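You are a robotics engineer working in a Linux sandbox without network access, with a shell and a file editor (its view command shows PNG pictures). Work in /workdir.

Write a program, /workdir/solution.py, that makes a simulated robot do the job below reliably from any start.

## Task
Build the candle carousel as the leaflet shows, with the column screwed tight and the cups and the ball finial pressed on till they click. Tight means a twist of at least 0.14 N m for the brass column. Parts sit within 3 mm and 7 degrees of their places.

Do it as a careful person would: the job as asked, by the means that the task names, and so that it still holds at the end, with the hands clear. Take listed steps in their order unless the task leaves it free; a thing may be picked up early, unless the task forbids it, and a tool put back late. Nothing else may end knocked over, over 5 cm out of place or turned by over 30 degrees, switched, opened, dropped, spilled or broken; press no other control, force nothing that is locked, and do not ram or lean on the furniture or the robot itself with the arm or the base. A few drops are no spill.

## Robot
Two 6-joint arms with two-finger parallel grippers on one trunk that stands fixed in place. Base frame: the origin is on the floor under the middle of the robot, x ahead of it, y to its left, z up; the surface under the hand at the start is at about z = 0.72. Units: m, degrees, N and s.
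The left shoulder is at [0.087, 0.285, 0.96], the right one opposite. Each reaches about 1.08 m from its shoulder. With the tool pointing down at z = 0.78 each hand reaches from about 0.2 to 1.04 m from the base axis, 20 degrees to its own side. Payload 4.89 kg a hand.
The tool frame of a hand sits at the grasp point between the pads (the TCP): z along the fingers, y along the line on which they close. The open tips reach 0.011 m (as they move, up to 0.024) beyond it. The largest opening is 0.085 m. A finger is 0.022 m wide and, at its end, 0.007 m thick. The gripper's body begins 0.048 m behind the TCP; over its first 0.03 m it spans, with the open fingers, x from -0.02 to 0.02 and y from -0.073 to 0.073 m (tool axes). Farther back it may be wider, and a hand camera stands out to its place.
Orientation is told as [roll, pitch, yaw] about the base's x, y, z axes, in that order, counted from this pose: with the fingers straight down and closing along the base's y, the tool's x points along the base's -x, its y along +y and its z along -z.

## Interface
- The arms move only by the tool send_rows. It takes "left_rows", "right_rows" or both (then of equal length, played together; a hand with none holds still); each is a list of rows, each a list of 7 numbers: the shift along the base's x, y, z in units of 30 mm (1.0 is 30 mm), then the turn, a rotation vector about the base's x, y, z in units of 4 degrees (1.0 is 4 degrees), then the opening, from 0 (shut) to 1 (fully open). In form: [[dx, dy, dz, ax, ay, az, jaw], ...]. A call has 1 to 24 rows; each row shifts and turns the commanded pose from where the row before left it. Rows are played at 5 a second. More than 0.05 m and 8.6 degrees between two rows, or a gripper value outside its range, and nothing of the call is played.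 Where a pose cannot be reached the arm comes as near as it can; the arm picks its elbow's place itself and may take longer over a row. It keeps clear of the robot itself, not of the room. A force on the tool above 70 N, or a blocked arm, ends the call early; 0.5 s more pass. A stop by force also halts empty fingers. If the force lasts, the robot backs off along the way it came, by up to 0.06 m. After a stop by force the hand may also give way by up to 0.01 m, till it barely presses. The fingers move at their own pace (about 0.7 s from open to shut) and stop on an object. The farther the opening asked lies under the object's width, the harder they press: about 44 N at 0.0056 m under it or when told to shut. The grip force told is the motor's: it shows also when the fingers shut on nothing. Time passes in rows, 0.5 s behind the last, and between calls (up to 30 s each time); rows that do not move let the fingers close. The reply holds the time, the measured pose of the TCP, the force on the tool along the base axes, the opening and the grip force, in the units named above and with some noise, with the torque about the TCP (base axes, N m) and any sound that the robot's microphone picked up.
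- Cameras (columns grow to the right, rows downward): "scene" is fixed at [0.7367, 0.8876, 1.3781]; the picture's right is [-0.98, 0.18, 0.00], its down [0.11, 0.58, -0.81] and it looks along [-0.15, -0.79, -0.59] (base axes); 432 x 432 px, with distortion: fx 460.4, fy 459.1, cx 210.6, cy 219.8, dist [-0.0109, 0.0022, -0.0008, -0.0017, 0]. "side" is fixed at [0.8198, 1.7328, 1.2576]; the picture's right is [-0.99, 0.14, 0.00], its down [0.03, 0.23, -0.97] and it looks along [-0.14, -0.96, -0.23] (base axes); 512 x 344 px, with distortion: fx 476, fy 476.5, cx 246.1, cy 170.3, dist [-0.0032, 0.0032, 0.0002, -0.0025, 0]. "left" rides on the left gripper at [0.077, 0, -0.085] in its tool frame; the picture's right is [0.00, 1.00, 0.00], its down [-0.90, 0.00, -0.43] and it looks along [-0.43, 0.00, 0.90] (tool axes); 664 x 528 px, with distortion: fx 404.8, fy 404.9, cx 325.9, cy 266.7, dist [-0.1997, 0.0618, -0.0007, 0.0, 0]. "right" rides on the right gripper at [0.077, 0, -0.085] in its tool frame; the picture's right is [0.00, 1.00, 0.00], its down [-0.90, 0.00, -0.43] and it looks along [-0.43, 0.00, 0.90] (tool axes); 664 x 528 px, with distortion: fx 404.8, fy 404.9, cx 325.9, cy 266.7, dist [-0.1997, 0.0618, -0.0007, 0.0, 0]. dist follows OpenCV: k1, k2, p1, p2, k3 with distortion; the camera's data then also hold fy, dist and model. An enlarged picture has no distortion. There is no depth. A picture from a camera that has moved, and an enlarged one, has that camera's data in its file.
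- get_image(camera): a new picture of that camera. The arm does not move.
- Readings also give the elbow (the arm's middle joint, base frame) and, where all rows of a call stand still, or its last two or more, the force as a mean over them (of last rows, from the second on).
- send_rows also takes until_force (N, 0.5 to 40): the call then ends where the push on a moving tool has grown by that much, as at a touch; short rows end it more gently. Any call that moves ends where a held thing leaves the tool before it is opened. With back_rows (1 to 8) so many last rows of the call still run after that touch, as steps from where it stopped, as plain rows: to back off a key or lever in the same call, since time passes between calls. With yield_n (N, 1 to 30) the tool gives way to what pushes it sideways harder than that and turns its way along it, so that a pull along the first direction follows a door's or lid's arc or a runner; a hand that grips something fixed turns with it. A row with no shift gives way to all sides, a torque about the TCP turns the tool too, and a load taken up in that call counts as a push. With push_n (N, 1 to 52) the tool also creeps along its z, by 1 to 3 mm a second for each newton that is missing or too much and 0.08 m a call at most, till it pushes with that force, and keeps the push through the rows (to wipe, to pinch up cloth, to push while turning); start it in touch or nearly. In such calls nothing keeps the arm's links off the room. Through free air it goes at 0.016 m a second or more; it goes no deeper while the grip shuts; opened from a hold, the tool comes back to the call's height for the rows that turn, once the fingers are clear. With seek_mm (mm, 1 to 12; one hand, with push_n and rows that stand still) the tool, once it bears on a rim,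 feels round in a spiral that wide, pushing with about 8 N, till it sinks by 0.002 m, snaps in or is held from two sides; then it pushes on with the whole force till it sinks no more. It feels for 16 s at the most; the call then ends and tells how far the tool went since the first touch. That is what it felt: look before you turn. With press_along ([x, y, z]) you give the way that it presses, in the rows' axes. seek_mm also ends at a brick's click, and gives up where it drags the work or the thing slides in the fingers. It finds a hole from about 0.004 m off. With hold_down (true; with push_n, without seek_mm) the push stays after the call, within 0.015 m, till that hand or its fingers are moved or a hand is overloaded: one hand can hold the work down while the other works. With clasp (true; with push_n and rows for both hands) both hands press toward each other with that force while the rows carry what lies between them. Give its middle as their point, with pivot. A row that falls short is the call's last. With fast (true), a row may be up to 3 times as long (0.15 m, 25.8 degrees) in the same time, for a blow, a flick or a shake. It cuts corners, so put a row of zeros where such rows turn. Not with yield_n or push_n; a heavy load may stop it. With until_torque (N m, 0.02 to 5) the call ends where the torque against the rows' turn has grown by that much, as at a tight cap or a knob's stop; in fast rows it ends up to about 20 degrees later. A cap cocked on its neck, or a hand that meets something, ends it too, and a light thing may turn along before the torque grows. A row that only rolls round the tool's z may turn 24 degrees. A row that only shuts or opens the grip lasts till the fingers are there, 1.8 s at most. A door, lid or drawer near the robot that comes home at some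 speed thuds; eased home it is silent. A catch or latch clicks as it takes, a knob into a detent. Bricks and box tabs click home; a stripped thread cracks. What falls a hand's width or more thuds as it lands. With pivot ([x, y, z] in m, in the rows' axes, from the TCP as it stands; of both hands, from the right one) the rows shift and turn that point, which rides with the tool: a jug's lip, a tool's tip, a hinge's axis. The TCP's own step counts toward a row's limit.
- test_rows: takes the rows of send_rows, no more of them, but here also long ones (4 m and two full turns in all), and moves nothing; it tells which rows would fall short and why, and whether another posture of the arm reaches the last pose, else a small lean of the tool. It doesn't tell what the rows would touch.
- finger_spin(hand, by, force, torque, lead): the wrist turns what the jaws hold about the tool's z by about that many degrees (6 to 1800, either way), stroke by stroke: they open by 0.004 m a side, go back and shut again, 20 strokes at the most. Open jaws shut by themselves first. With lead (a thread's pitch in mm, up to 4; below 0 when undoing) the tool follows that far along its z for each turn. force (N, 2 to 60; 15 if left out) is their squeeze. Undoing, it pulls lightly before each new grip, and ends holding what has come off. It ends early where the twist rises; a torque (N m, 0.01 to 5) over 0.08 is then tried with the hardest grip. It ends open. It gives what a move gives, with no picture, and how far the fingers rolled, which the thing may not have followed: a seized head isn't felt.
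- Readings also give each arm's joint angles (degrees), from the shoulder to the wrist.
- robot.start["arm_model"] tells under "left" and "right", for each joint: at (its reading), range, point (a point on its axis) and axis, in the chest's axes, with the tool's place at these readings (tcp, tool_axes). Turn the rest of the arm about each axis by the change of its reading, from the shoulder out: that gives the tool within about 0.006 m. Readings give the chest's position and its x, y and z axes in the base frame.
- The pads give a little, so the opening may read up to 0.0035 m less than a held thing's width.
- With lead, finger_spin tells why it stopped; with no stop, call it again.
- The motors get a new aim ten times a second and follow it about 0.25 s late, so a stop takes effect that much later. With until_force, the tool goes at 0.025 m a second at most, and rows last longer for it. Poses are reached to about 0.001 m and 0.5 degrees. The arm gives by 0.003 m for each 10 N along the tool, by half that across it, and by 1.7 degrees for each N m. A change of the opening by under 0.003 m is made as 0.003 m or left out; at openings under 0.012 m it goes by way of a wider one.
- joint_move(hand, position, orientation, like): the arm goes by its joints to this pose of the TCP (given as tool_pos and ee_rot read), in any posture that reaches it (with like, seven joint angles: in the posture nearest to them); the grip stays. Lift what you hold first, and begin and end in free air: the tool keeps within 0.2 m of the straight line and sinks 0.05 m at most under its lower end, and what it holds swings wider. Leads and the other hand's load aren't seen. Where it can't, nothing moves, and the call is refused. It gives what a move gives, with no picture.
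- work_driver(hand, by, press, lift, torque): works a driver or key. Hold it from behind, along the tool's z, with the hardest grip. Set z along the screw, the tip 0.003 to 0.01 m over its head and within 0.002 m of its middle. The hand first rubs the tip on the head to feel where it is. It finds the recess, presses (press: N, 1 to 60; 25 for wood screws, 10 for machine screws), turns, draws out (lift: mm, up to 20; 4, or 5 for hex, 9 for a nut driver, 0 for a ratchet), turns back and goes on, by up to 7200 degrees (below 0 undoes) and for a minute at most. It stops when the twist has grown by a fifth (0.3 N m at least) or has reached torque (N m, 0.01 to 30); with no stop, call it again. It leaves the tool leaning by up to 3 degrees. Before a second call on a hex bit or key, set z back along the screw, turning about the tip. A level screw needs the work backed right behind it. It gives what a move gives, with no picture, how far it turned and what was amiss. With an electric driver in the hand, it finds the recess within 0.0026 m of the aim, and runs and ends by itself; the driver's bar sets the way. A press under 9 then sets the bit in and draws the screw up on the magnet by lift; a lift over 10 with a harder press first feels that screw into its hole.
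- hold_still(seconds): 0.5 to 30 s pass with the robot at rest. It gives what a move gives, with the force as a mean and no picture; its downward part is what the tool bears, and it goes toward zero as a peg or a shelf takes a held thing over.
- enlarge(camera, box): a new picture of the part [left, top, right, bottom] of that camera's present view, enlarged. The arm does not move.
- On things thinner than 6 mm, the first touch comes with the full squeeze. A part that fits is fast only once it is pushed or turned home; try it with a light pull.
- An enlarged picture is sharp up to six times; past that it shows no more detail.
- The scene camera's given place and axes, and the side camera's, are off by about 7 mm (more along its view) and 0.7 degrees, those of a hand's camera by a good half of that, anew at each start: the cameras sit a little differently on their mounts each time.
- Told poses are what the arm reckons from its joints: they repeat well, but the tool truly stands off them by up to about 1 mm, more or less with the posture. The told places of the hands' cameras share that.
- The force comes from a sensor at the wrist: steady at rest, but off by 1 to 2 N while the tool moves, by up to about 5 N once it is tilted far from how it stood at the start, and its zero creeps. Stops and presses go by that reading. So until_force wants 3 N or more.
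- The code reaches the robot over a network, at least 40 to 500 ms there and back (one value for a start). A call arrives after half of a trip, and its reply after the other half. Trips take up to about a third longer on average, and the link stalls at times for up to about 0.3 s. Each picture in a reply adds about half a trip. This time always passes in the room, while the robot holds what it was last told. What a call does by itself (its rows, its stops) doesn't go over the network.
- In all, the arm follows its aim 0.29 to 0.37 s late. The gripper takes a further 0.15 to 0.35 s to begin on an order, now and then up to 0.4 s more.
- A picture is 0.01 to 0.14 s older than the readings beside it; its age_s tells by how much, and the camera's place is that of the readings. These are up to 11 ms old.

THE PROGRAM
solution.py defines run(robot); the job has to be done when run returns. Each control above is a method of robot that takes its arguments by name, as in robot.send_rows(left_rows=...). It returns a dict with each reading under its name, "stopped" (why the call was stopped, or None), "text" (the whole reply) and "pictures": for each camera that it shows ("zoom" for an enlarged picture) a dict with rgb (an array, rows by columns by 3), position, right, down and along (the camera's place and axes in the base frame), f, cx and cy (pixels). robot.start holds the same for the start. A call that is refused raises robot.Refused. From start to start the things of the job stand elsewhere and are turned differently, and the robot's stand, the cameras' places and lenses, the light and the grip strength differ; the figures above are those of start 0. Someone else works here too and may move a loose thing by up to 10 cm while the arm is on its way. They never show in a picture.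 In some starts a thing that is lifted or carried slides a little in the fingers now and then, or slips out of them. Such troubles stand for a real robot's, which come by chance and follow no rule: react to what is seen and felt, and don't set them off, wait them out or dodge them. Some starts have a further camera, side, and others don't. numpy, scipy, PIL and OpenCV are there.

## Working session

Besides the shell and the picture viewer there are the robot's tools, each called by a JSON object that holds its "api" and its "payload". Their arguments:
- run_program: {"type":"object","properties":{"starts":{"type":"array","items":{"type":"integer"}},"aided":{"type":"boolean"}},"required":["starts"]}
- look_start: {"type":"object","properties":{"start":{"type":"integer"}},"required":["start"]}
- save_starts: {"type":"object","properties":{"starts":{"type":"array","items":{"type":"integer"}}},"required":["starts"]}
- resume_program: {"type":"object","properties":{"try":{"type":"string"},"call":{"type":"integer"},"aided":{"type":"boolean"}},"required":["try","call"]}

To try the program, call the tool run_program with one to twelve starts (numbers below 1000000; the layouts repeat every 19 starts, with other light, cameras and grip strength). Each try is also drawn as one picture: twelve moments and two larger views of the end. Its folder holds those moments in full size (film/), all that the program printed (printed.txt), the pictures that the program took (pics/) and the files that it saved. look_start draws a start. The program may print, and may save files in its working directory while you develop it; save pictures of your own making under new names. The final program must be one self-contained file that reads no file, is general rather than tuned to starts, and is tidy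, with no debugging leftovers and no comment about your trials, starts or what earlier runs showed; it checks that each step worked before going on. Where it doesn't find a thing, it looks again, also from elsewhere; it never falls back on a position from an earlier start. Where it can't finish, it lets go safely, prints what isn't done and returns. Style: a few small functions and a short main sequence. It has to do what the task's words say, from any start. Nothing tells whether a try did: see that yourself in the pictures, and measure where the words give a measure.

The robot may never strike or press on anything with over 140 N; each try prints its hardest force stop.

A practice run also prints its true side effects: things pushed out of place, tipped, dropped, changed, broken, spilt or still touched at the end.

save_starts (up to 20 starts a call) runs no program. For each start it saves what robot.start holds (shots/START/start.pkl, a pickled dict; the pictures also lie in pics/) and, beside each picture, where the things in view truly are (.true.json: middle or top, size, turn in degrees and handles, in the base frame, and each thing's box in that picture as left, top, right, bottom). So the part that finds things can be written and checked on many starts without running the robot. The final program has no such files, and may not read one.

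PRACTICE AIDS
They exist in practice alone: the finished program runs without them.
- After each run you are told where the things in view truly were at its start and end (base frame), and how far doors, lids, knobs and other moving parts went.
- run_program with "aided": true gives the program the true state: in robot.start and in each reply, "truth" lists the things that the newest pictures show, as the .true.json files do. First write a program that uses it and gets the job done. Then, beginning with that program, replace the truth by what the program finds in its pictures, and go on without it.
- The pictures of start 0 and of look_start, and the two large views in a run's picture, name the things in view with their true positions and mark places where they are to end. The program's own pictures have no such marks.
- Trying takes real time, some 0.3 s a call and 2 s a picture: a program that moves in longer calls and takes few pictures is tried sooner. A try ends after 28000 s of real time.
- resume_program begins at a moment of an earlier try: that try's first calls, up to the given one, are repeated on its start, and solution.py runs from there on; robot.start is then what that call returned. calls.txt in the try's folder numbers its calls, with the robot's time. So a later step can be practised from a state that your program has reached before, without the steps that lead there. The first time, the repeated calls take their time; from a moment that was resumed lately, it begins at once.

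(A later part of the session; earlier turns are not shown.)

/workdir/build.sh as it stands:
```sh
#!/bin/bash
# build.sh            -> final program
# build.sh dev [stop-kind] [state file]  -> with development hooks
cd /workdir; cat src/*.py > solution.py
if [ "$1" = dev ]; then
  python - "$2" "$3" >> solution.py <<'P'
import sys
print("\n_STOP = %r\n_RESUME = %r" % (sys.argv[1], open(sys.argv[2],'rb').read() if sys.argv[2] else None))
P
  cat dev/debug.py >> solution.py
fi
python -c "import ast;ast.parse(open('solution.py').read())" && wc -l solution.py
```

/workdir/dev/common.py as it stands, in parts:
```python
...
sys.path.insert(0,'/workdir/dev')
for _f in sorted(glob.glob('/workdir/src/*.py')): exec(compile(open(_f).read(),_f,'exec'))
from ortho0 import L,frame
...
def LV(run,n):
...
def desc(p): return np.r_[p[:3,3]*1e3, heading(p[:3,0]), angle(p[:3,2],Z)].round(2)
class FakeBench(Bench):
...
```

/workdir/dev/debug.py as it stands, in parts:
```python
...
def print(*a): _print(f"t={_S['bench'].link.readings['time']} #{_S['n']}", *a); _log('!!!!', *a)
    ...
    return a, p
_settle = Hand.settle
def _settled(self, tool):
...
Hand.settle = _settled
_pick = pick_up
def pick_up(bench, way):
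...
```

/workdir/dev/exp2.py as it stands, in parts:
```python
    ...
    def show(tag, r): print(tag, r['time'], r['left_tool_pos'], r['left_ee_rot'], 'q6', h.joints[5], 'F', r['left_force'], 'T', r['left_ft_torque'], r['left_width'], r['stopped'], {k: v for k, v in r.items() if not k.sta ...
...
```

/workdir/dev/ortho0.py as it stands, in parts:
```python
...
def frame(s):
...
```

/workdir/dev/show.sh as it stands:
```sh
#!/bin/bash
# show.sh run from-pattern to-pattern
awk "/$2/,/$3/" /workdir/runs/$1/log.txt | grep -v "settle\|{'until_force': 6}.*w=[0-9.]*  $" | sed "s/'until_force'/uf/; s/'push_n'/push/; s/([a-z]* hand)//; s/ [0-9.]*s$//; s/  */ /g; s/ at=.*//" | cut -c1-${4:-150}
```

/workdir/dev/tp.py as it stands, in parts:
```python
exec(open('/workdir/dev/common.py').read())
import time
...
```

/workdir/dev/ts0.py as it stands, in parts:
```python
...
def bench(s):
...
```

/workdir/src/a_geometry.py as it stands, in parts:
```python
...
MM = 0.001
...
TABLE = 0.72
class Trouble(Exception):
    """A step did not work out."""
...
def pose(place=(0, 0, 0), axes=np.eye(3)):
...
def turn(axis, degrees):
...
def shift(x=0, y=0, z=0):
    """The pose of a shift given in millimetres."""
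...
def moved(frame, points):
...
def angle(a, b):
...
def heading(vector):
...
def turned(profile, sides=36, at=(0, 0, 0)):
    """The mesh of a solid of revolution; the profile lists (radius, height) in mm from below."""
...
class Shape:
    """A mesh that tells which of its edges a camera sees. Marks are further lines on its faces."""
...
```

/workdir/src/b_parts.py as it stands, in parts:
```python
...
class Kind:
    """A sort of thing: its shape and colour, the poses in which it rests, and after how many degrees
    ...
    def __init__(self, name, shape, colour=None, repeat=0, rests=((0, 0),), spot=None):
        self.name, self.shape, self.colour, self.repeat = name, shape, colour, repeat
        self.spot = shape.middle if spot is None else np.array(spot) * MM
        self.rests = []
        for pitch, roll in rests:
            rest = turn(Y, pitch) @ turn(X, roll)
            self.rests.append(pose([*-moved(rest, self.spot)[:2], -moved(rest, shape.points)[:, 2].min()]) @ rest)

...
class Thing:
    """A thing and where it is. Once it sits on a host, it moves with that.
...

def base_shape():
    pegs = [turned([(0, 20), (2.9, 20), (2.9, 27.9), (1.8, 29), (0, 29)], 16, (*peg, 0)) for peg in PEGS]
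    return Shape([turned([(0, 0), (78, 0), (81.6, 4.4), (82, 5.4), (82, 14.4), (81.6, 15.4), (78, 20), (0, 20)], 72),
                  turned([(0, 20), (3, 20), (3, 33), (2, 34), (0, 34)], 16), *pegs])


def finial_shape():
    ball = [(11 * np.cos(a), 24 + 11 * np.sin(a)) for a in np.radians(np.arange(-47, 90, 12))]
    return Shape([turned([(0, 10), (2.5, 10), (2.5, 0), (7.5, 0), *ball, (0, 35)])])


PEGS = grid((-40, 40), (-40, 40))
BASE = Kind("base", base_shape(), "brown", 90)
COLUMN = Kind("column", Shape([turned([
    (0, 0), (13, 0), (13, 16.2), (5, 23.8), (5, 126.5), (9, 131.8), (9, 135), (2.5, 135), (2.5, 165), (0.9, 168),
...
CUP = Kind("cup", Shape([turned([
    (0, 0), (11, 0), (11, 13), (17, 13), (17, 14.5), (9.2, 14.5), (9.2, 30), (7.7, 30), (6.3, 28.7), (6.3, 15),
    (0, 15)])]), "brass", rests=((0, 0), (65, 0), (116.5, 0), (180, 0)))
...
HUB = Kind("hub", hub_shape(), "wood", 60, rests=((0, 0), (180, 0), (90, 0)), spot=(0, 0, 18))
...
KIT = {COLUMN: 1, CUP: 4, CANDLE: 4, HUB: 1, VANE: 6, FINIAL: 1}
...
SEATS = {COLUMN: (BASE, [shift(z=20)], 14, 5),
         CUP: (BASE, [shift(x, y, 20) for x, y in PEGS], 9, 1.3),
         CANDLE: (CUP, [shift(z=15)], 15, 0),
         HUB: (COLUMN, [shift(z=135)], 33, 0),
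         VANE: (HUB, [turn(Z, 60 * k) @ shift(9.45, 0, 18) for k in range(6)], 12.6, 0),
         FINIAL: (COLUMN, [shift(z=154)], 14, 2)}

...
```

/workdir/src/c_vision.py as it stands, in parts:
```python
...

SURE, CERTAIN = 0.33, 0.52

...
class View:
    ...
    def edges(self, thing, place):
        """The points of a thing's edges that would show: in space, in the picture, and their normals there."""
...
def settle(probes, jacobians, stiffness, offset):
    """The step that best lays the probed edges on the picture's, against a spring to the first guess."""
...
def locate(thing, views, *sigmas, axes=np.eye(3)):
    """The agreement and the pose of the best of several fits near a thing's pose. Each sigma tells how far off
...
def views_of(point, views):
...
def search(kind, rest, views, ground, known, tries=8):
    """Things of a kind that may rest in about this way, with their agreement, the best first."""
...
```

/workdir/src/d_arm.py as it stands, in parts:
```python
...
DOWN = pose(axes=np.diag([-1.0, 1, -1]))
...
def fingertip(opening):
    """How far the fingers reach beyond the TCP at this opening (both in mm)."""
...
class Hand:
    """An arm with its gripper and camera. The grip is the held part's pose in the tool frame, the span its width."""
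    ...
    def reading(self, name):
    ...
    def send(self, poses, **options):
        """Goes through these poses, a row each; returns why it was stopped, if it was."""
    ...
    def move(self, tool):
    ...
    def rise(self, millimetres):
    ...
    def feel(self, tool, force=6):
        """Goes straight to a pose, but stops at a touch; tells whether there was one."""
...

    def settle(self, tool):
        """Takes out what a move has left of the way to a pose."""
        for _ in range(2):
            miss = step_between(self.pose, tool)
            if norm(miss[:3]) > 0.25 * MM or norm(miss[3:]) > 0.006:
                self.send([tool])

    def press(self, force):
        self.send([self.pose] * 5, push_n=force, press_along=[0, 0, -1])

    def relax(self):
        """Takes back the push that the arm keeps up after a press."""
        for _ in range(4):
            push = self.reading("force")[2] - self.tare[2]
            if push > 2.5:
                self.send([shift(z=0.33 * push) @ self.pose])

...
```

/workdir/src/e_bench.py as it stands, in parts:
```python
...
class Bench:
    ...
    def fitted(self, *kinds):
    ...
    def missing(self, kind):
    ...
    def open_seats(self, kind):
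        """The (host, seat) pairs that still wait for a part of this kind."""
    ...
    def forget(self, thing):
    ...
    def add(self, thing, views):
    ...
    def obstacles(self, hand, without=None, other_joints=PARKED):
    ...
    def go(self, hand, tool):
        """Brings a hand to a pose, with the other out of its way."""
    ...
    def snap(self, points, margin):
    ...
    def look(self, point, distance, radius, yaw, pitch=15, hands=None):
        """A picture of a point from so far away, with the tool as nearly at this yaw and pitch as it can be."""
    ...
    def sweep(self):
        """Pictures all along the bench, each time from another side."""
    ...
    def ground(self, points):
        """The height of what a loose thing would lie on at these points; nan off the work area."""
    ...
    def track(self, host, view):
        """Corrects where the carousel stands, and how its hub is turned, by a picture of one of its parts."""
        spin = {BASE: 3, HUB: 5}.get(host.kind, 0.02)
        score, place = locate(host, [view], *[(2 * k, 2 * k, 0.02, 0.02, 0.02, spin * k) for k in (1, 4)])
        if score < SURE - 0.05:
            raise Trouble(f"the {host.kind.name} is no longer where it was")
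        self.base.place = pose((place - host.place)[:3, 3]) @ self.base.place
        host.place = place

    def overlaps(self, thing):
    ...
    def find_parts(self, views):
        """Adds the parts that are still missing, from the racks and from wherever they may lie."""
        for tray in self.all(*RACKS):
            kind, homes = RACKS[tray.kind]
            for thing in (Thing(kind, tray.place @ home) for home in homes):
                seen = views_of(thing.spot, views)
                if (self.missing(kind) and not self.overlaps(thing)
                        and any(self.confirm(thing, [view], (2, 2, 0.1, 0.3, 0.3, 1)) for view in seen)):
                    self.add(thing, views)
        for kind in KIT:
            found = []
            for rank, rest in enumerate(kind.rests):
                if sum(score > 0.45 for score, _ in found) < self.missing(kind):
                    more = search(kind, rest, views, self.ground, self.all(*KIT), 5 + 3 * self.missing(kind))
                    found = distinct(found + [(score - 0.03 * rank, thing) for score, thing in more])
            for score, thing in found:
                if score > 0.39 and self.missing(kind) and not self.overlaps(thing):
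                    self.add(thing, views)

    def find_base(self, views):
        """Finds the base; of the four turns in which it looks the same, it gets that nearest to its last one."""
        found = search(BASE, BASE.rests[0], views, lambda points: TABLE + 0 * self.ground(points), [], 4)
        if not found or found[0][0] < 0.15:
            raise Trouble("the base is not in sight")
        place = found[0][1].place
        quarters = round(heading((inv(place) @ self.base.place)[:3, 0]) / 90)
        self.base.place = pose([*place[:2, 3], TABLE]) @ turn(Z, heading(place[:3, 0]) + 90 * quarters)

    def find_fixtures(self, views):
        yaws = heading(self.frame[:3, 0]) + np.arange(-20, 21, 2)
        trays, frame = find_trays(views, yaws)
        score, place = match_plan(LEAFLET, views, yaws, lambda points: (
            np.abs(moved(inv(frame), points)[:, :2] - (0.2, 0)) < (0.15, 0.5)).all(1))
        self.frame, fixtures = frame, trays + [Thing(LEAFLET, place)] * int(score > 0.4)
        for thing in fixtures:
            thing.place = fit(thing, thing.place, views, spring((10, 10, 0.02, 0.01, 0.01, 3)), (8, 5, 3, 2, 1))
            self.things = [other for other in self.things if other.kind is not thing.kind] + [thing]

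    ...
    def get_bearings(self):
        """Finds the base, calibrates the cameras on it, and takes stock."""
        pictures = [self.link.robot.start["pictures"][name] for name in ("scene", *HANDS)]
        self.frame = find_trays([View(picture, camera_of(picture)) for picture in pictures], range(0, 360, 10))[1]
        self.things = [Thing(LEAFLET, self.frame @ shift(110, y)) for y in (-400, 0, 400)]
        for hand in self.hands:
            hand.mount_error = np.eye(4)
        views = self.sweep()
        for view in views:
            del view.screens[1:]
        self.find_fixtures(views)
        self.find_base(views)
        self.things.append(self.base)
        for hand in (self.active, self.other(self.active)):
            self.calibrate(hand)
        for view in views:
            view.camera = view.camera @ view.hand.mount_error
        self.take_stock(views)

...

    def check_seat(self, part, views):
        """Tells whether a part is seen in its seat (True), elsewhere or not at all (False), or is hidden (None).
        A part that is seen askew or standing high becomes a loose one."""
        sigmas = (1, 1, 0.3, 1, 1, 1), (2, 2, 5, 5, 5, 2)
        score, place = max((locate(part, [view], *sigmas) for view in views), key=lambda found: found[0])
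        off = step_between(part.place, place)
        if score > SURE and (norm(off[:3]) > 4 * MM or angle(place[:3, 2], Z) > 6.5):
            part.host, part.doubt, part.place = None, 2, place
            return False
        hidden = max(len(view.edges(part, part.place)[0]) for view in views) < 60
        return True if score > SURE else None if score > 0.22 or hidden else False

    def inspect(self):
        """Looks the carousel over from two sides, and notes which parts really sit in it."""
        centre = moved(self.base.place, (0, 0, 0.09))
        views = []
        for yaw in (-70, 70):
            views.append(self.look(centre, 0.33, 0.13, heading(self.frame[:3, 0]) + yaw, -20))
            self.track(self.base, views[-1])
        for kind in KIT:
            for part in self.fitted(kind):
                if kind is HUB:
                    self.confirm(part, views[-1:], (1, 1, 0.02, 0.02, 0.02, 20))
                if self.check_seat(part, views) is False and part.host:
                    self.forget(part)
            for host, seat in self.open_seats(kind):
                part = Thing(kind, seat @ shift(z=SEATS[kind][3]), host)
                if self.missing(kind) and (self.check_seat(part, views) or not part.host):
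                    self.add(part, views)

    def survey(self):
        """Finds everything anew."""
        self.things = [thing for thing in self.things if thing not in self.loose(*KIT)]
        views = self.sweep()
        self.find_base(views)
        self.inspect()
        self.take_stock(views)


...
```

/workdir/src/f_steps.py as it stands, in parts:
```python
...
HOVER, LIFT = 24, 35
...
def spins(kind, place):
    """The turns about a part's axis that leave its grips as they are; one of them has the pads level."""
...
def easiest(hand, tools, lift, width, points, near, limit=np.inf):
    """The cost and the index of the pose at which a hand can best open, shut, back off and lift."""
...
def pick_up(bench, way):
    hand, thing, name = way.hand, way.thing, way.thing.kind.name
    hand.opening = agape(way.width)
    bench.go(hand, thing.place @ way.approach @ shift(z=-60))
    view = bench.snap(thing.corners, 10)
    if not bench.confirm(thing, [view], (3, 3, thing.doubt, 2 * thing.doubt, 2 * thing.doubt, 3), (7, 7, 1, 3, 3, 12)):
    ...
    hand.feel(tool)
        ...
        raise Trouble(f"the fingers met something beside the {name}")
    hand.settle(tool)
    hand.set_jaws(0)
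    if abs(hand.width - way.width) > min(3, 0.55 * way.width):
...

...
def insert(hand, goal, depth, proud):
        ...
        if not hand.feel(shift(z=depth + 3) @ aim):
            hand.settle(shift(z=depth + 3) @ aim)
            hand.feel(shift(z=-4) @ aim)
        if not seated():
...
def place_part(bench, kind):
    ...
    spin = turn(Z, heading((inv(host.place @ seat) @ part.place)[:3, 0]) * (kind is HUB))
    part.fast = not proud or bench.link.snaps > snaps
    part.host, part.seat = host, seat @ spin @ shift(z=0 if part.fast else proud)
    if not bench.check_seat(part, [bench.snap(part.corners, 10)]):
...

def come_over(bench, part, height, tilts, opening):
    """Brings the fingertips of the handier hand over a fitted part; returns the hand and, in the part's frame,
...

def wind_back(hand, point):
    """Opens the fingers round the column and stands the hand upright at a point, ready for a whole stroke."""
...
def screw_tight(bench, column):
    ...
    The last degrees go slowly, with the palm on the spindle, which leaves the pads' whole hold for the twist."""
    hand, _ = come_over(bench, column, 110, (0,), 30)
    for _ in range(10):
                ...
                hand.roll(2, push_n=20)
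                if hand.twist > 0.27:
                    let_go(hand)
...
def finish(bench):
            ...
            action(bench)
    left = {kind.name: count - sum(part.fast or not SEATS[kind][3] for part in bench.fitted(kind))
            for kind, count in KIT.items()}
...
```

```bash
cd /workdir && cat > /tmp/s.py <<'E'
import re,glob,numpy as np
A=[]
for f in glob.glob('runs/016_start*/log.txt'):
    for l in open(f):
        if 'settle' in l: A.append([float(x) for x in re.findall(r'-?\d+\.\d*',l)])
A=np.array(A); print(len(A)); 
for n,a in (('before',A[:,:6]),('after',A[:,6:])): print(n,np.sqrt((a**2).mean(0)).round(2),np.percentile(np.hypot(a[:,0],a[:,1]),[50,90,100]).round(2))
E
python /tmp/s.py; grep inserted runs/016_start*/log.txt | cut -d'[' -f2 | tr '\n' ';'; ls runs/016_start1/state* runs/016_start[23]/state* | tr '\n' ' ' | sed 's/runs.016_//g'
```

```text
61
before [0.48 0.38 0.5  0.17 0.2  0.21] [0.51 0.86 1.27]
after [0.38 0.44 0.48 0.22 0.22 0.19] [0.54 0.82 1.07]
 0.85 -0.2   4.24] calls 4;-0.44  0.09  1.55] calls 4; 0.05 -0.03  1.45] calls 4;-0.34 -0.06  1.34] calls 4;0.63 0.26 0.62] calls 4; 0.62  0.37 -0.54] calls 4; 0.08  0.12 -0.37] calls 5;-0.35  0.13  0.42] calls 4;0.61 0.98 1.19] calls 4;-0.07  0.09  0.88] calls 4; 0.5  -0.14  0.56] calls 4; 0.19 -0.39 -0.02] calls 5;0.37 0.02 0.43] calls 4;-0.1  -0.89 -1.01] calls 20; 0.23 -0.84 -0.13] calls 4; 0.39 -0.1   4.43] calls 4; 0.1  -0.43  1.46] calls 4;-0.11  0.15  4.28] calls 4;0.56 0.14 1.43] calls 4;start1/state0025.pkl start1/state0041.pkl start1/state0114.pkl start1/state0132.pkl start1/state0143.pkl start1/state0161.pkl start1/state0175.pkl start1/state0193.pkl start1/state0204.pkl start1/state0222.pkl start1/state0233.pkl start1/state0251.pkl start1/state0270.pkl start1/state0288.pkl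 start1/state0306.pkl start1/state0337.pkl start1/state0355.pkl start1/state0375.pkl start1/state0392.pkl start1/state0426.pkl start1/state0444.pkl start2/state0025.pkl start2/state0044.pkl start2/state0106.pkl start2/state0124.pkl start2/state0135.pkl start3/state0025.pkl start3/state0043.pkl start3/state0116.pkl start3/state0134.pkl start3/state0145.pkl 
```

```bash
cd /workdir && cat > /tmp/a.py <<'E'
exec(open('/workdir/dev/common.py').read())
ims=[]
for n in (80,81,82,83,85,86):
    v=LV('016_start1',n); im=np.ascontiguousarray(v.rgb[...,::-1]); cv2.putText(im,f'{n} {v.side}',(10,30),0,1,(0,0,255),2); ims.append(im[:520,:660])
cv2.imwrite('v/a.jpg',np.vstack([np.hstack(ims[i:i+3]) for i in range(0,len(ims),3)]))
E
OMP_NUM_THREADS=1 python /tmp/a.py
```

```text
(no output)
```

View /workdir/v/a.jpg

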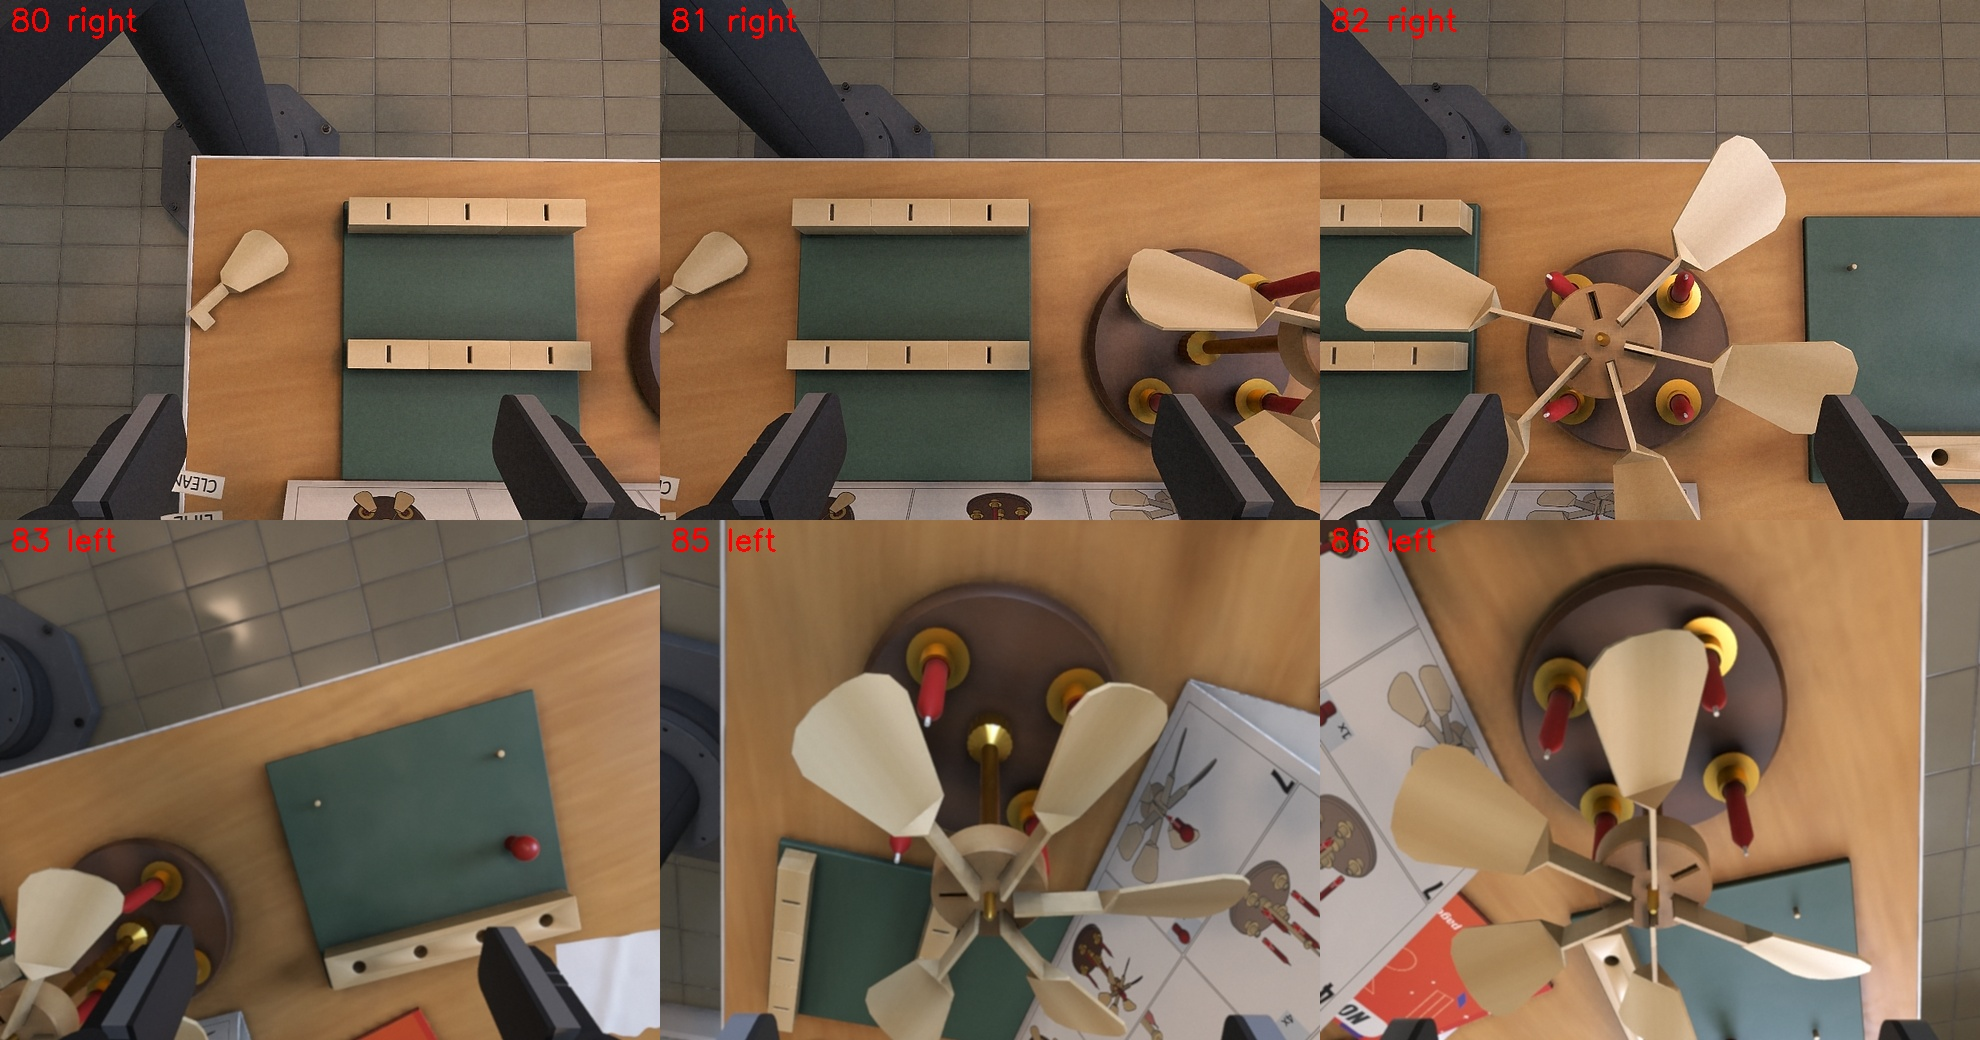

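```bash
cd /workdir && cat > dev/ed.py <<'E'
def sub(p,old,new,n=1):
    p='/workdir/src/'+p+'.py' if '/' not in p else '/workdir/'+p
    s=open(p).read(); assert s.count(old)>=1 and (n==0 or s.count(old)==n),(p,s.count(old),old[:60]); open(p,'w').write(s.replace(old,new))
def between(p,a,b,new):
    p='/workdir/src/'+p+'.py' if '/' not in p else '/workdir/'+p
    s=open(p).read(); i=s.index(a); j=s.index(b,i+1) if b else len(s); open(p,'w').write(s[:i]+new+s[j:])
E
PYTHONPATH=dev python - <<'E'
from ed import *
# shapes
between('b_parts','def base_shape():','def finial_shape','''def base_shape(on_pegs):
    return Shape([turned([(0, 0), (78, 0), (81.6, 4.4), (82, 5.4), (82, 14.4), (81.6, 15.4), (78, 20), (0, 20)], 72),
                  turned([(0, 20), (3, 20), (3, 33), (2, 34), (0, 34)], 16),
                  *(turned(on_pegs, 16, (*peg, 20)) for peg in PEGS)])


''')
sub('b_parts','''BASE = Kind("base", base_shape(), "brown", 90)
''','''BASE = Kind("base", base_shape([(0, 0), (2.9, 0), (2.9, 7.9), (1.8, 9), (0, 9)]), "brown", 90)
BASE_WITH_CUPS = Kind("base", base_shape([(0, 13), (17, 13), (17, 14.5), (9.2, 14.5), (9.2, 30), (0, 30)]), "brown", 90,
                      spot=(0, 0, 20))
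''')
between('e_bench','    def find_base(','    def find_fixtures','''    def find_base(self, views):
        """Finds the base; of the four turns in which it looks the same, it gets that nearest to its last one."""
        for view in views:
            del view.screens[1:]
        kind = BASE_WITH_CUPS if len(self.fitted(CUP)) > 1 else BASE
        found = search(kind, kind.rests[0], views, lambda points: TABLE + 0 * self.ground(points), [], 6)
        if not found or found[0][0] < 0.15:
            raise Trouble("the base is not in sight")
        place = found[0][1].place
        quarters = round(heading((inv(place) @ self.base.place)[:3, 0]) / 90)
        self.base.place = pose([*place[:2, 3], TABLE]) @ turn(Z, heading(place[:3, 0]) + 90 * quarters)

''')
sub('e_bench','''    def find_fixtures(self, views):
''','''    def find_fixtures(self, views):
        for view in views:
            del view.screens[1:]
''')
sub('e_bench','''        views = self.sweep()
        for view in views:
            del view.screens[1:]
        self.find_fixtures(views)''','''        views = self.sweep()
        self.find_fixtures(views)''')
# no settling
between('d_arm','    def settle(self, tool):','    def relax(','''    def press(self, force):
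        """Pushes straight down; the arm first gives way to what pushes it aside."""
        eased_off = shift(*0.15 * (self.reading("force") - self.tare)[:2]) @ self.pose
        self.send([eased_off] * 5, push_n=force, press_along=[0, 0, -1])

''')
sub('f_steps','    hand.settle(tool)\n','',2)
sub('f_steps','            hand.settle(shift(z=depth + 3) @ aim)\n','')
between('dev/debug.py','_settle = Hand.settle','_pick = pick_up','')
sub('f_steps','hand.twist > 0.27','hand.twist > 0.21')
E
cat > /tmp/a.py <<'E'
exec(open('/workdir/dev/common.py').read())
import time
b=FakeBench('016_start1',444); print(desc(b.base.place))
for a in (80,87,94,101,108,115):
    views=[LV('016_start1',n) for n in range(a,a+5)]
    if views[0].f>450: print('skip',a); continue
    t=time.process_time(); b.find_base(views); print(a,desc(b.base.place),time.process_time()-t)
E
OMP_NUM_THREADS=1 python /tmp/a.py; grep -n "base a=\|Trouble" runs/016_start1/log.txt | tail -18 | cut -c1-100
```

```text
[712.26  50.99 720.04 -44.83   0.  ]
80 [714.49  52.27 720.   -44.64   0.  ] 6.228769058999999
87 [712.58  51.17 720.   -44.44   0.  ] 5.672768994999999
94 [711.47  50.69 720.   -45.24   0.  ] 4.766431887000001
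101 [712.08  51.05 720.   -45.26   0.  ] 4.862756171000001
108 [712.03  50.2  720.   -45.21   0.  ] 5.089425903999999
122:   v29 base a=0.51 d=[-0.52  0.38  0.  ] r=[ 0.   -0.    0.27] at=[711.86  50.52 720.  ] 0.9s
140:   v34 base a=0.44 d=[0.61 0.25 0.  ] r=[0.  0.  0.2] at=[712.23  50.9  720.01] 0.9s
292:!!!! Trouble: the vane is no longer where it was.
293:   v85 base a=0.31 d=[-2.71 -1.14  0.  ] r=[ 0.   -0.    0.05] at=[711.68  51.05 720.  ] 1.2s
294:   v86 base a=0.46 d=[-0.65 -1.04 -0.  ] r=[-0.    0.   -0.12] at=[711.03  50.01 720.  ] 1.3s
332:!!!! Trouble: the two green trays are not in sight.
333:   v92 base a=0.25 d=[-0.3  -2.19  0.  ] r=[ 0.   -0.    0.05] at=[711.84  51.   720.  ] 1.1s
334:!!!! Trouble: the base is no longer where it was.
335:   v98 base a=0.25 d=[0.62 0.35 0.  ] r=[ 0.   -0.   -0.56] at=[711.86  50.96 720.  ] 1.0s
336:!!!! Trouble: the base is no longer where it was.
337:   v104 base a=0.27 d=[0.21 0.12 0.  ] r=[ 0.   -0.    0.17] at=[712.    50.98 720.  ] 1.0s
338:!!!! Trouble: the base is no longer where it was.
339:   v110 base a=0.35 d=[0.68 0.29 0.  ] r=[ 0.   -0.    0.31] at=[712.32  50.76 720.  ] 0.9s
340:   v111 base a=0.41 d=[-0.54 -0.89 -0.  ] r=[ 0.    0.   -1.74] at=[711.78  49.87 720.  ] 1.1s
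380:!!!! Trouble: the two green trays are not in sight.
381:   v117 base a=0.33 d=[-0.26 -2.02  0.  ] r=[ 0.   -0.   -0.11] at=[711.81  50.92 720.  ] 1.1s
382:   v118 base a=0.44 d=[-0.46 -1.   -0.  ] r=[-0.   0.  -0.1] at=[711.35  49.92 720.  ] 1.3s
418:!!!! Trouble: the two green trays are not in sight.Traceback (most recent call last):
  File "/tmp/a.py", line 5, in <module>
    views=[LV('016_start1',n) for n in range(a,a+5)]
           ~~^^^^^^^^^^^^^^^^
  File "<string>", line 15, in LV
FileNotFoundError: [Errno 2] No such file or directory: '/workdir/runs/016_start1/view119.pkl'
```

```bash
cd /workdir && python dev/mont.py v/a.jpg 3 660 0 runs/016_start1/o092_base.jpg runs/016_start1/o019_base.jpg runs/016_start1/o014_base.jpg runs/016_start1/o072_vane.jpg runs/016_start1/o073_hub.jpg runs/016_start1/o074_vane.jpg
```

```text
(no output)
```

View /workdir/v/a.jpg

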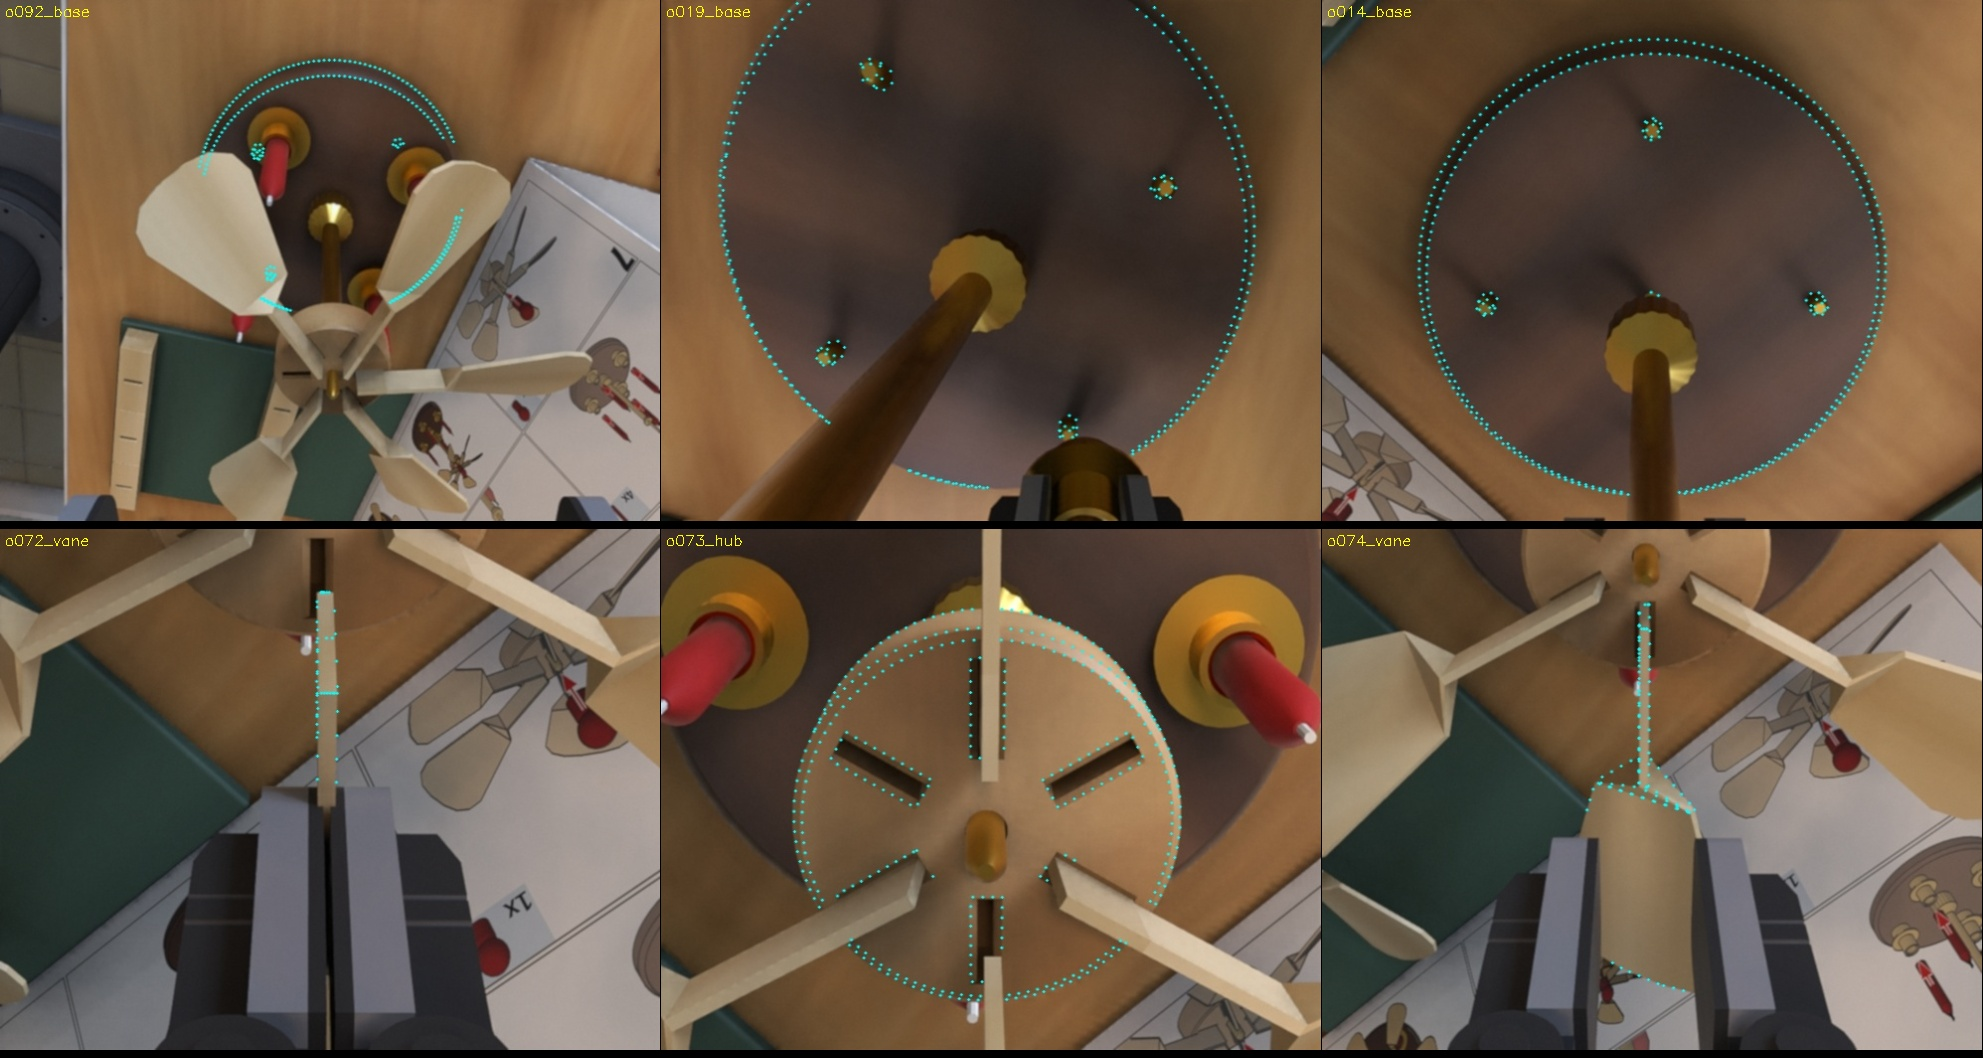

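```bash
cd /workdir && PYTHONPATH=dev python - <<'E'
from ed import *
between('e_bench','    def check_seat(','    def survey(','''    def check_seat(self, part, views):
        """Tells whether a part is seen in its seat (True), is not in it (False), or can't be made out (None).
        A part that is seen askew or standing high becomes a loose one."""
        fits = [locate(part, [view], (1, 1, 0.3, 1, 1, 1), (2, 2, 5, 5, 5, 2)) for view in views]
        if any(score > SURE and norm((place - part.place)[:3, 3]) < 3.5 * MM and angle(place[:3, 2], Z) < 6.5
               for score, place in fits):
            return True
        score, place = max(fits, key=lambda found: found[0])
        if score > 0.45:
            part.host, part.doubt, part.place = None, 2, place
            return False
        hidden = max(len(view.edges(part, part.place)[0]) for view in views) < 60
        return None if score > 0.2 or hidden else False

    def inspect(self):
        """Looks the carousel over from two sides, and notes which parts really sit in it."""
        centre = moved(self.base.place, (0, 0, 0.09))
        views = [self.look(centre, 0.33, 0.13, heading(self.frame[:3, 0]) + yaw, -20) for yaw in (-70, 70)]
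        for view, host in itertools.product(views, self.fitted(HUB) or [self.base]):
            with suppress(Trouble):
                self.track(host, view)
        for kind in KIT:
            if sum(part.fast for part in self.fitted(kind)) == KIT[kind]:
                continue
            for part in self.fitted(kind):
                if self.check_seat(part, views) is False and part.host:
                    self.forget(part)
            for host, seat in self.open_seats(kind):
                part = Thing(kind, seat @ shift(z=SEATS[kind][3]), host)
                if self.missing(kind) and (self.check_seat(part, views) or not part.host):
                    self.add(part, views)

''')
sub('e_bench','''        spin = {BASE: 3, HUB: 5}.get(host.kind, 0.02)
        score, place = locate(host, [view], *[(2 * k, 2 * k, 0.02, 0.02, 0.02, spin * k) for k in (1, 4)])
        if score < SURE - 0.05:''','''        spin = {BASE: 3, HUB: 5}.get(host.kind, 0.02)
        score, place = locate(host, [view], *[(2 * k, 2 * k, 0.02, 0.02, 0.02, spin * k) for k in (1, 4)])
        if score < (0.22 if host is self.base else 0.3):''')
sub('f_steps','''    part.fast = not proud or bench.link.snaps > snaps
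''','''    part.fast = bench.link.snaps > snaps
''')
between('f_steps','def come_over(','def wind_back(','''def come_over(bench, part, height, opening):
    """Brings the handier hand upright over a fitted part; returns the hand, and the tool's pose that has
    the fingertips at that height (mm) of the part."""
    stands = spins(part.kind, part.place) @ shift(z=height) @ DOWN @ shift(z=-fingertip(opening))
    options = [(easiest(hand, part.place @ stands, 60, opening, bench.obstacles(hand, part), hand.joints), hand)
               for hand in bench.hands]
    (_, k), hand = min(options, key=lambda option: option[0][0] + 10 * (option[1] is not bench.active))
    if k is None:
        raise Trouble(f"no hand can reach the {part.kind.name}")
    hand.opening = opening
    bench.go(hand, shift(z=part.kind.height - height + LIFT) @ part.place @ stands[k])
    bench.track(part, bench.snap(part.corners, 10))
    return hand, part.place @ stands[k]


def press_home(bench, part):
    """Presses on a cup or the finial with the shut fingertips, ever harder, till it clicks.
    One that twice bears the whole push without a click, at the height of its seat, was home already."""
    snaps = bench.link.snaps
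    for _ in range(2):
        hand, tool = come_over(bench, part, part.kind.height, 0)
        hand.move(shift(z=8) @ tool)
        hand.feel(shift(z=-6) @ tool)
        for force in (15, 24, 32, 39, 46, 52):
            if bench.link.snaps == snaps and abs((hand.pose - tool)[2, 3]) < 6 * MM:
                hand.press(force)
        height = (hand.pose - tool)[2, 3] / MM + SEATS[part.kind][3]
        hand.relax()
        hand.rise(LIFT)
        if bench.link.snaps > snaps:
            return
    if abs(height) > 1.5:
        raise Trouble(f"the {part.kind.name} does not click home")


''')
sub('f_steps','come_over(bench, column, 110, (0,), 30)','come_over(bench, column, 110, 30)')
sub('b_parts','''        self.rests = []
''','''        self.height, self.rests = shape.points[:, 2].max() / MM, []
''')
sub('f_steps','''    left = {kind.name: count - sum(part.fast or not SEATS[kind][3] for part in bench.fitted(kind))''','''    left = {kind.name: count - sum(part.fast or not SEATS[kind][3] for part in bench.fitted(kind))''')
E
grep -n "def track" -A10 src/e_bench.py; ./build.sh dev none runs/016_start1/state0444.pkl
```

```text
122:    def track(self, host, view):
123-        """Corrects where the carousel stands, and how its hub is turned, by a picture of one of its parts."""
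124-        spin = {BASE: 3, HUB: 5}.get(host.kind, 0.02)
125-        score, place = locate(host, [view], *[(2 * k, 2 * k, 0.02, 0.02, 0.02, spin * k) for k in (1, 4)])
126-        if score < (0.22 if host is self.base else 0.3):
127-            raise Trouble(f"the {host.kind.name} is no longer where it was")
128-        self.base.place = pose((place - host.place)[:3, 3]) @ self.base.place
129-        host.place = place
130-
131-    def overlaps(self, thing):
132-        tree = cKDTree(thing.cloud)
1649 solution.py
```

{"api": "resume_program", "payload": {"try": "016_start1", "call": 444}}

```text
start 1: the program ran to its end; ended at 896 s after 64 calls; force stops 0; side effects: none; picture: runs/017_start1/film.png
truly, at the start (base frame, m): carousel base middle [0.71, 0.053, 0.737], turned 139.0 degrees; chime candle middle [1.017, 0.24, 0.771], turned -135.0 degrees; chime candle middle [0.977, 0.201, 0.771], turned -135.0 degrees; chime candle middle [0.938, 0.161, 0.771], turned -135.0 degrees; chime candle middle [0.898, 0.122, 0.771], turned -135.0 degrees; fan hub middle [0.764, 0.226, 0.737], turned 33.0 degrees; fan vane middle [0.552, -0.019, 0.752], turned -45.0 degrees; fan vane middle [0.508, -0.063, 0.752], turned -45.0 degrees; fan vane middle [0.465, -0.107, 0.752], turned -45.0 degrees; fan vane middle [0.631, -0.098, 0.752], turned -45.0 degrees; fan vane middle [0.588, -0.142, 0.752], turned -45.0 degrees; fan vane middle [0.469, -0.21, 0.727], turned 119.0 degrees; brass column middle [0.907, 0.342, 0.812], turned -135.0 degrees; candle cup middle [1.001, 0.296, 0.743], turned -173.0 degrees; candle cup middle [0.928, 0.25, 0.743], turned -135.0 degrees; candle cup middle [0.871, 0.267, 0.743], turned -40.0 degrees
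truly, at the end (base frame, m): carousel base middle [0.712, 0.051, 0.737], turned 135.0 degrees; chime candle middle [0.768, 0.05, 0.795], turned 106.0 degrees; chime candle middle [0.712, 0.107, 0.794], turned 151.0 degrees; chime candle middle [0.655, 0.051, 0.794], turned -120.0 degrees; chime candle middle [0.712, -0.006, 0.794], turned -120.0 degrees; fan hub middle [0.712, 0.051, 0.884], turned 31.0 degrees; fan vane middle [0.663, 0.021, 0.895], turned -149.0 degrees; fan vane middle [0.713, -0.007, 0.894], turned -89.0 degrees; fan vane middle [0.711, 0.108, 0.895], turned 91.0 degrees; fan vane middle [0.763, 0.023, 0.895], turned -29.0 degrees; fan vane middle [0.761, 0.08, 0.895], turned 31.0 degrees; fan vane middle [0.662, 0.078, 0.895], turned 151.0 degrees; brass column middle [0.712, 0.051, 0.824], turned 179.0 degrees; candle cup middle [0.712, -0.006, 0.755], turned -128.0 degrees; candle cup middle [0.768, 0.051, 0.756], turned 179.0 degrees; candle cup middle [0.712, 0.107, 0.755], turned -81.0 degrees
t=733.1 #447 Trouble: the vane is no longer where it was.
t=895.7 #508 The carousel is built.
```

```bash
cd /workdir && dev/show.sh 017_start1 "== " "NEVER" 140 | grep -v "a=0.0\|a=0.1" | awk '/v8[56] |v9[0-9] .*XX/{printf "%s %s %s; ", $1,$2,$3; next} {print}' | head -80; ls runs/017_start1/o*finial*
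```

```text
== vane call 444 t=723.0 cpu=1
 pick vane cost 83 right at [ 459.78 -193.38 726.31] part tilt 34 doubt 0.3 tool tilt 17 hold tilt 0 lean 20 cpu=3
!!!! Trouble: the vane is no longer where it was.
v85 hub a=0.38; v86 hub a=0.43; v85 vane a=0.63; v86 vane a=0.59; v85 vane a=0.47; v86 vane a=0.52; v85 vane a=0.48; v86 vane a=0.58; v85 vane a=0.55; v86 vane a=0.50; v85 vane a=0.53; v86 vane a=0.45;  v81 vane a=0.27 d=[ 1.31 2.32 -0. ] r=[-0.02 -0. -0.44]
stock: missing {} base [712.38 50.16 720. ] fitted 15 cpu 43
 vane [ 385.13 -179.62 726.34] tilt 34 0.3
 finial [963.53 283.73 752. ] tilt 0 0.3
== vane call 465 t=773.3 cpu=43
 pick vane cost 89 right at [ 385.13 -179.62 726.34] part tilt 34 doubt 0.3 tool tilt 17 hold tilt 0 lean 20 cpu=45
 v87 vane a=0.58 d=[-2.04 1.14 0.11] r=[-0.09 0.17 -0.18]
 v88 vane a=0.61 d=[-0.44 -0.16 0. ] r=[-0.08 -0.81 -0.63]
 v89 hub a=0.51 d=[0.45 1.49 0.01] r=[-0. -0. 0.66]
 #477 t=828.5 {uf: 6} p=[0.6838, 0.0669, 0.9225] F=[-0.3, -0.1, 1.4] Tz=0.09 w=0.0017 row 6 : touch
 inserted, left [-0.23 0.44 -0.95] calls 2
 v90 vane a=0.56 d=[ 0.51 0.44 -0. ] r=[-0.75 -0.58 -0.06]
== finial call 480 t=831.4 cpu=48
 pick finial cost 32 left at [963.53 283.73 752. ] part tilt 0 doubt 0.3 tool tilt 10 hold tilt 10 lean 0 cpu=53
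 v91 finial a=0.67 d=[ 0.27 -0.13 0.16] r=[-0.07 0.37 -0.16]
 v92 finial a=0.67 d=[ 0.01 0.19 -0.13] r=[-0.43 0.15 0.21]
 v93 column a=0.49 d=[-0.57 -1.45 0. ] r=[-0. 0. 0.]
 #492 t=861.3 {uf: 6} p=[0.7093, 0.0504, 0.9394] F=[-1.8, 0.3, 2.2] Tz=0.0 w=0.0211 row 6 : touch
 inserted, left [0.37 0.22 2.73] calls 2
 v94 finial a=0.62 d=[ 0.45 -0.12 0.21] r=[-0.07 0.38 0.02]
== fast finial call 495 t=864.2 cpu=54
 v95 finial a=0.59 d=[0.65 0.06 0. ] r=[0. 0. 0.]
 #499 t=869.4 {uf: 6} p=[0.7133, 0.05, 0.9555] F=[-2.3, -0.3, 2.6] Tz=0.0 w=0.0 row 4 : touch
 #500 t=871.1 {push: 15} p=[0.7133, 0.05, 0.9538] F=[-4.1, 1.5, 13.7] Tz=0.0 w=0.0 {'heard': 'snap'} 
== end call 503 t=874.3 cpu=54
 v96 hub a=0.44 d=[-0.73 -0.08 0. ] r=[ 0. -0. -0.62]
 v97 hub a=0.40 d=[ 0.32 -0.12 0. ] r=[-0. 0. 0.12]
 v96 vane a=0.64 d=[0.5 0.8 0. ] r=[-1.64 0.01 -0.42]
 v97 vane a=0.61 d=[-0.39 -0.42 -0.1 ] r=[-1.77 0.42 0.51]
 v96 vane a=0.52 d=[-0.26 0.17 -0.86] r=[ 3.12 -0.13 0.02]
 v97 vane a=0.53 d=[-0.15 -0.31 -1.29] r=[ 3.35 -0.45 0.35]
 v96 vane a=0.43 d=[ 0.02 1.49 -0.15] r=[ 0.44 -2.22 0.04]
 v97 vane a=0.59 d=[-1.21 0.11 0.01] r=[-0.05 -1.85 0.04]
 v96 vane a=0.56 d=[0.2 0.6 0.01] r=[-1.12 1.2 0.23]
 v97 vane a=0.45 d=[ 0.17 0.14 -1.05] r=[-1.32 2.03 0.03]
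 v96 vane a=0.52 d=[ 0.46 0.86 -0.13] r=[-0.41 1.9 0.77]
 v97 vane a=0.44 d=[-0.5 -0.06 -0.12] r=[ 0.58 2.3 -0.16]
 v96 vane a=0.51 d=[ 0.15 0.93 -0.18] r=[-1.1 -2.03 -0.12]
 v97 vane a=0.61 d=[-0.67 0.08 -0.06] r=[-0.9 -1.14 0.58]
== end call 507 t=884.1 cpu=62
!!!! The carousel is built.
runs/017_start1/o085_finial.jpg
runs/017_start1/o086_finial.jpg
runs/017_start1/o091_finial.jpg
runs/017_start1/o092_finial.jpg
runs/017_start1/o094_finial.jpg
runs/017_start1/o095_finial.jpg
```

```bash
cd /workdir && PYTHONPATH=dev python - <<'E'
from ed import *
sub('b_parts','[shift(z=154)], 14, 2)','[shift(z=155)], 13, 1.6)')
sub('c_vision','SURE, CERTAIN = 0.33, 0.52','''# Scores of agreement: for a thing where it is expected, for one that is searched for, and beyond doubt.
SURE, FOUND, CERTAIN = 0.33, 0.39, 0.52''')
between('e_bench','''            for thing in (Thing(kind, tray.place @ home) for home in homes):''','''        for kind in KIT:
            found = []''','''            for thing in (Thing(kind, tray.place @ home) for home in homes):
                fits = [locate(thing, [view], (2, 2, 0.1, 0.3, 0.3, 1)) for view in views_of(thing.spot, views)]
                score, thing.place = max(fits, key=lambda found: found[0], default=(0, thing.place))
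                if score > FOUND and self.missing(kind) and not self.overlaps(thing):
                    self.add(thing, views)
''')
sub('e_bench','score > 0.39 and','score > FOUND and')
E
./build.sh dev none
```

```text
1650 solution.py
```

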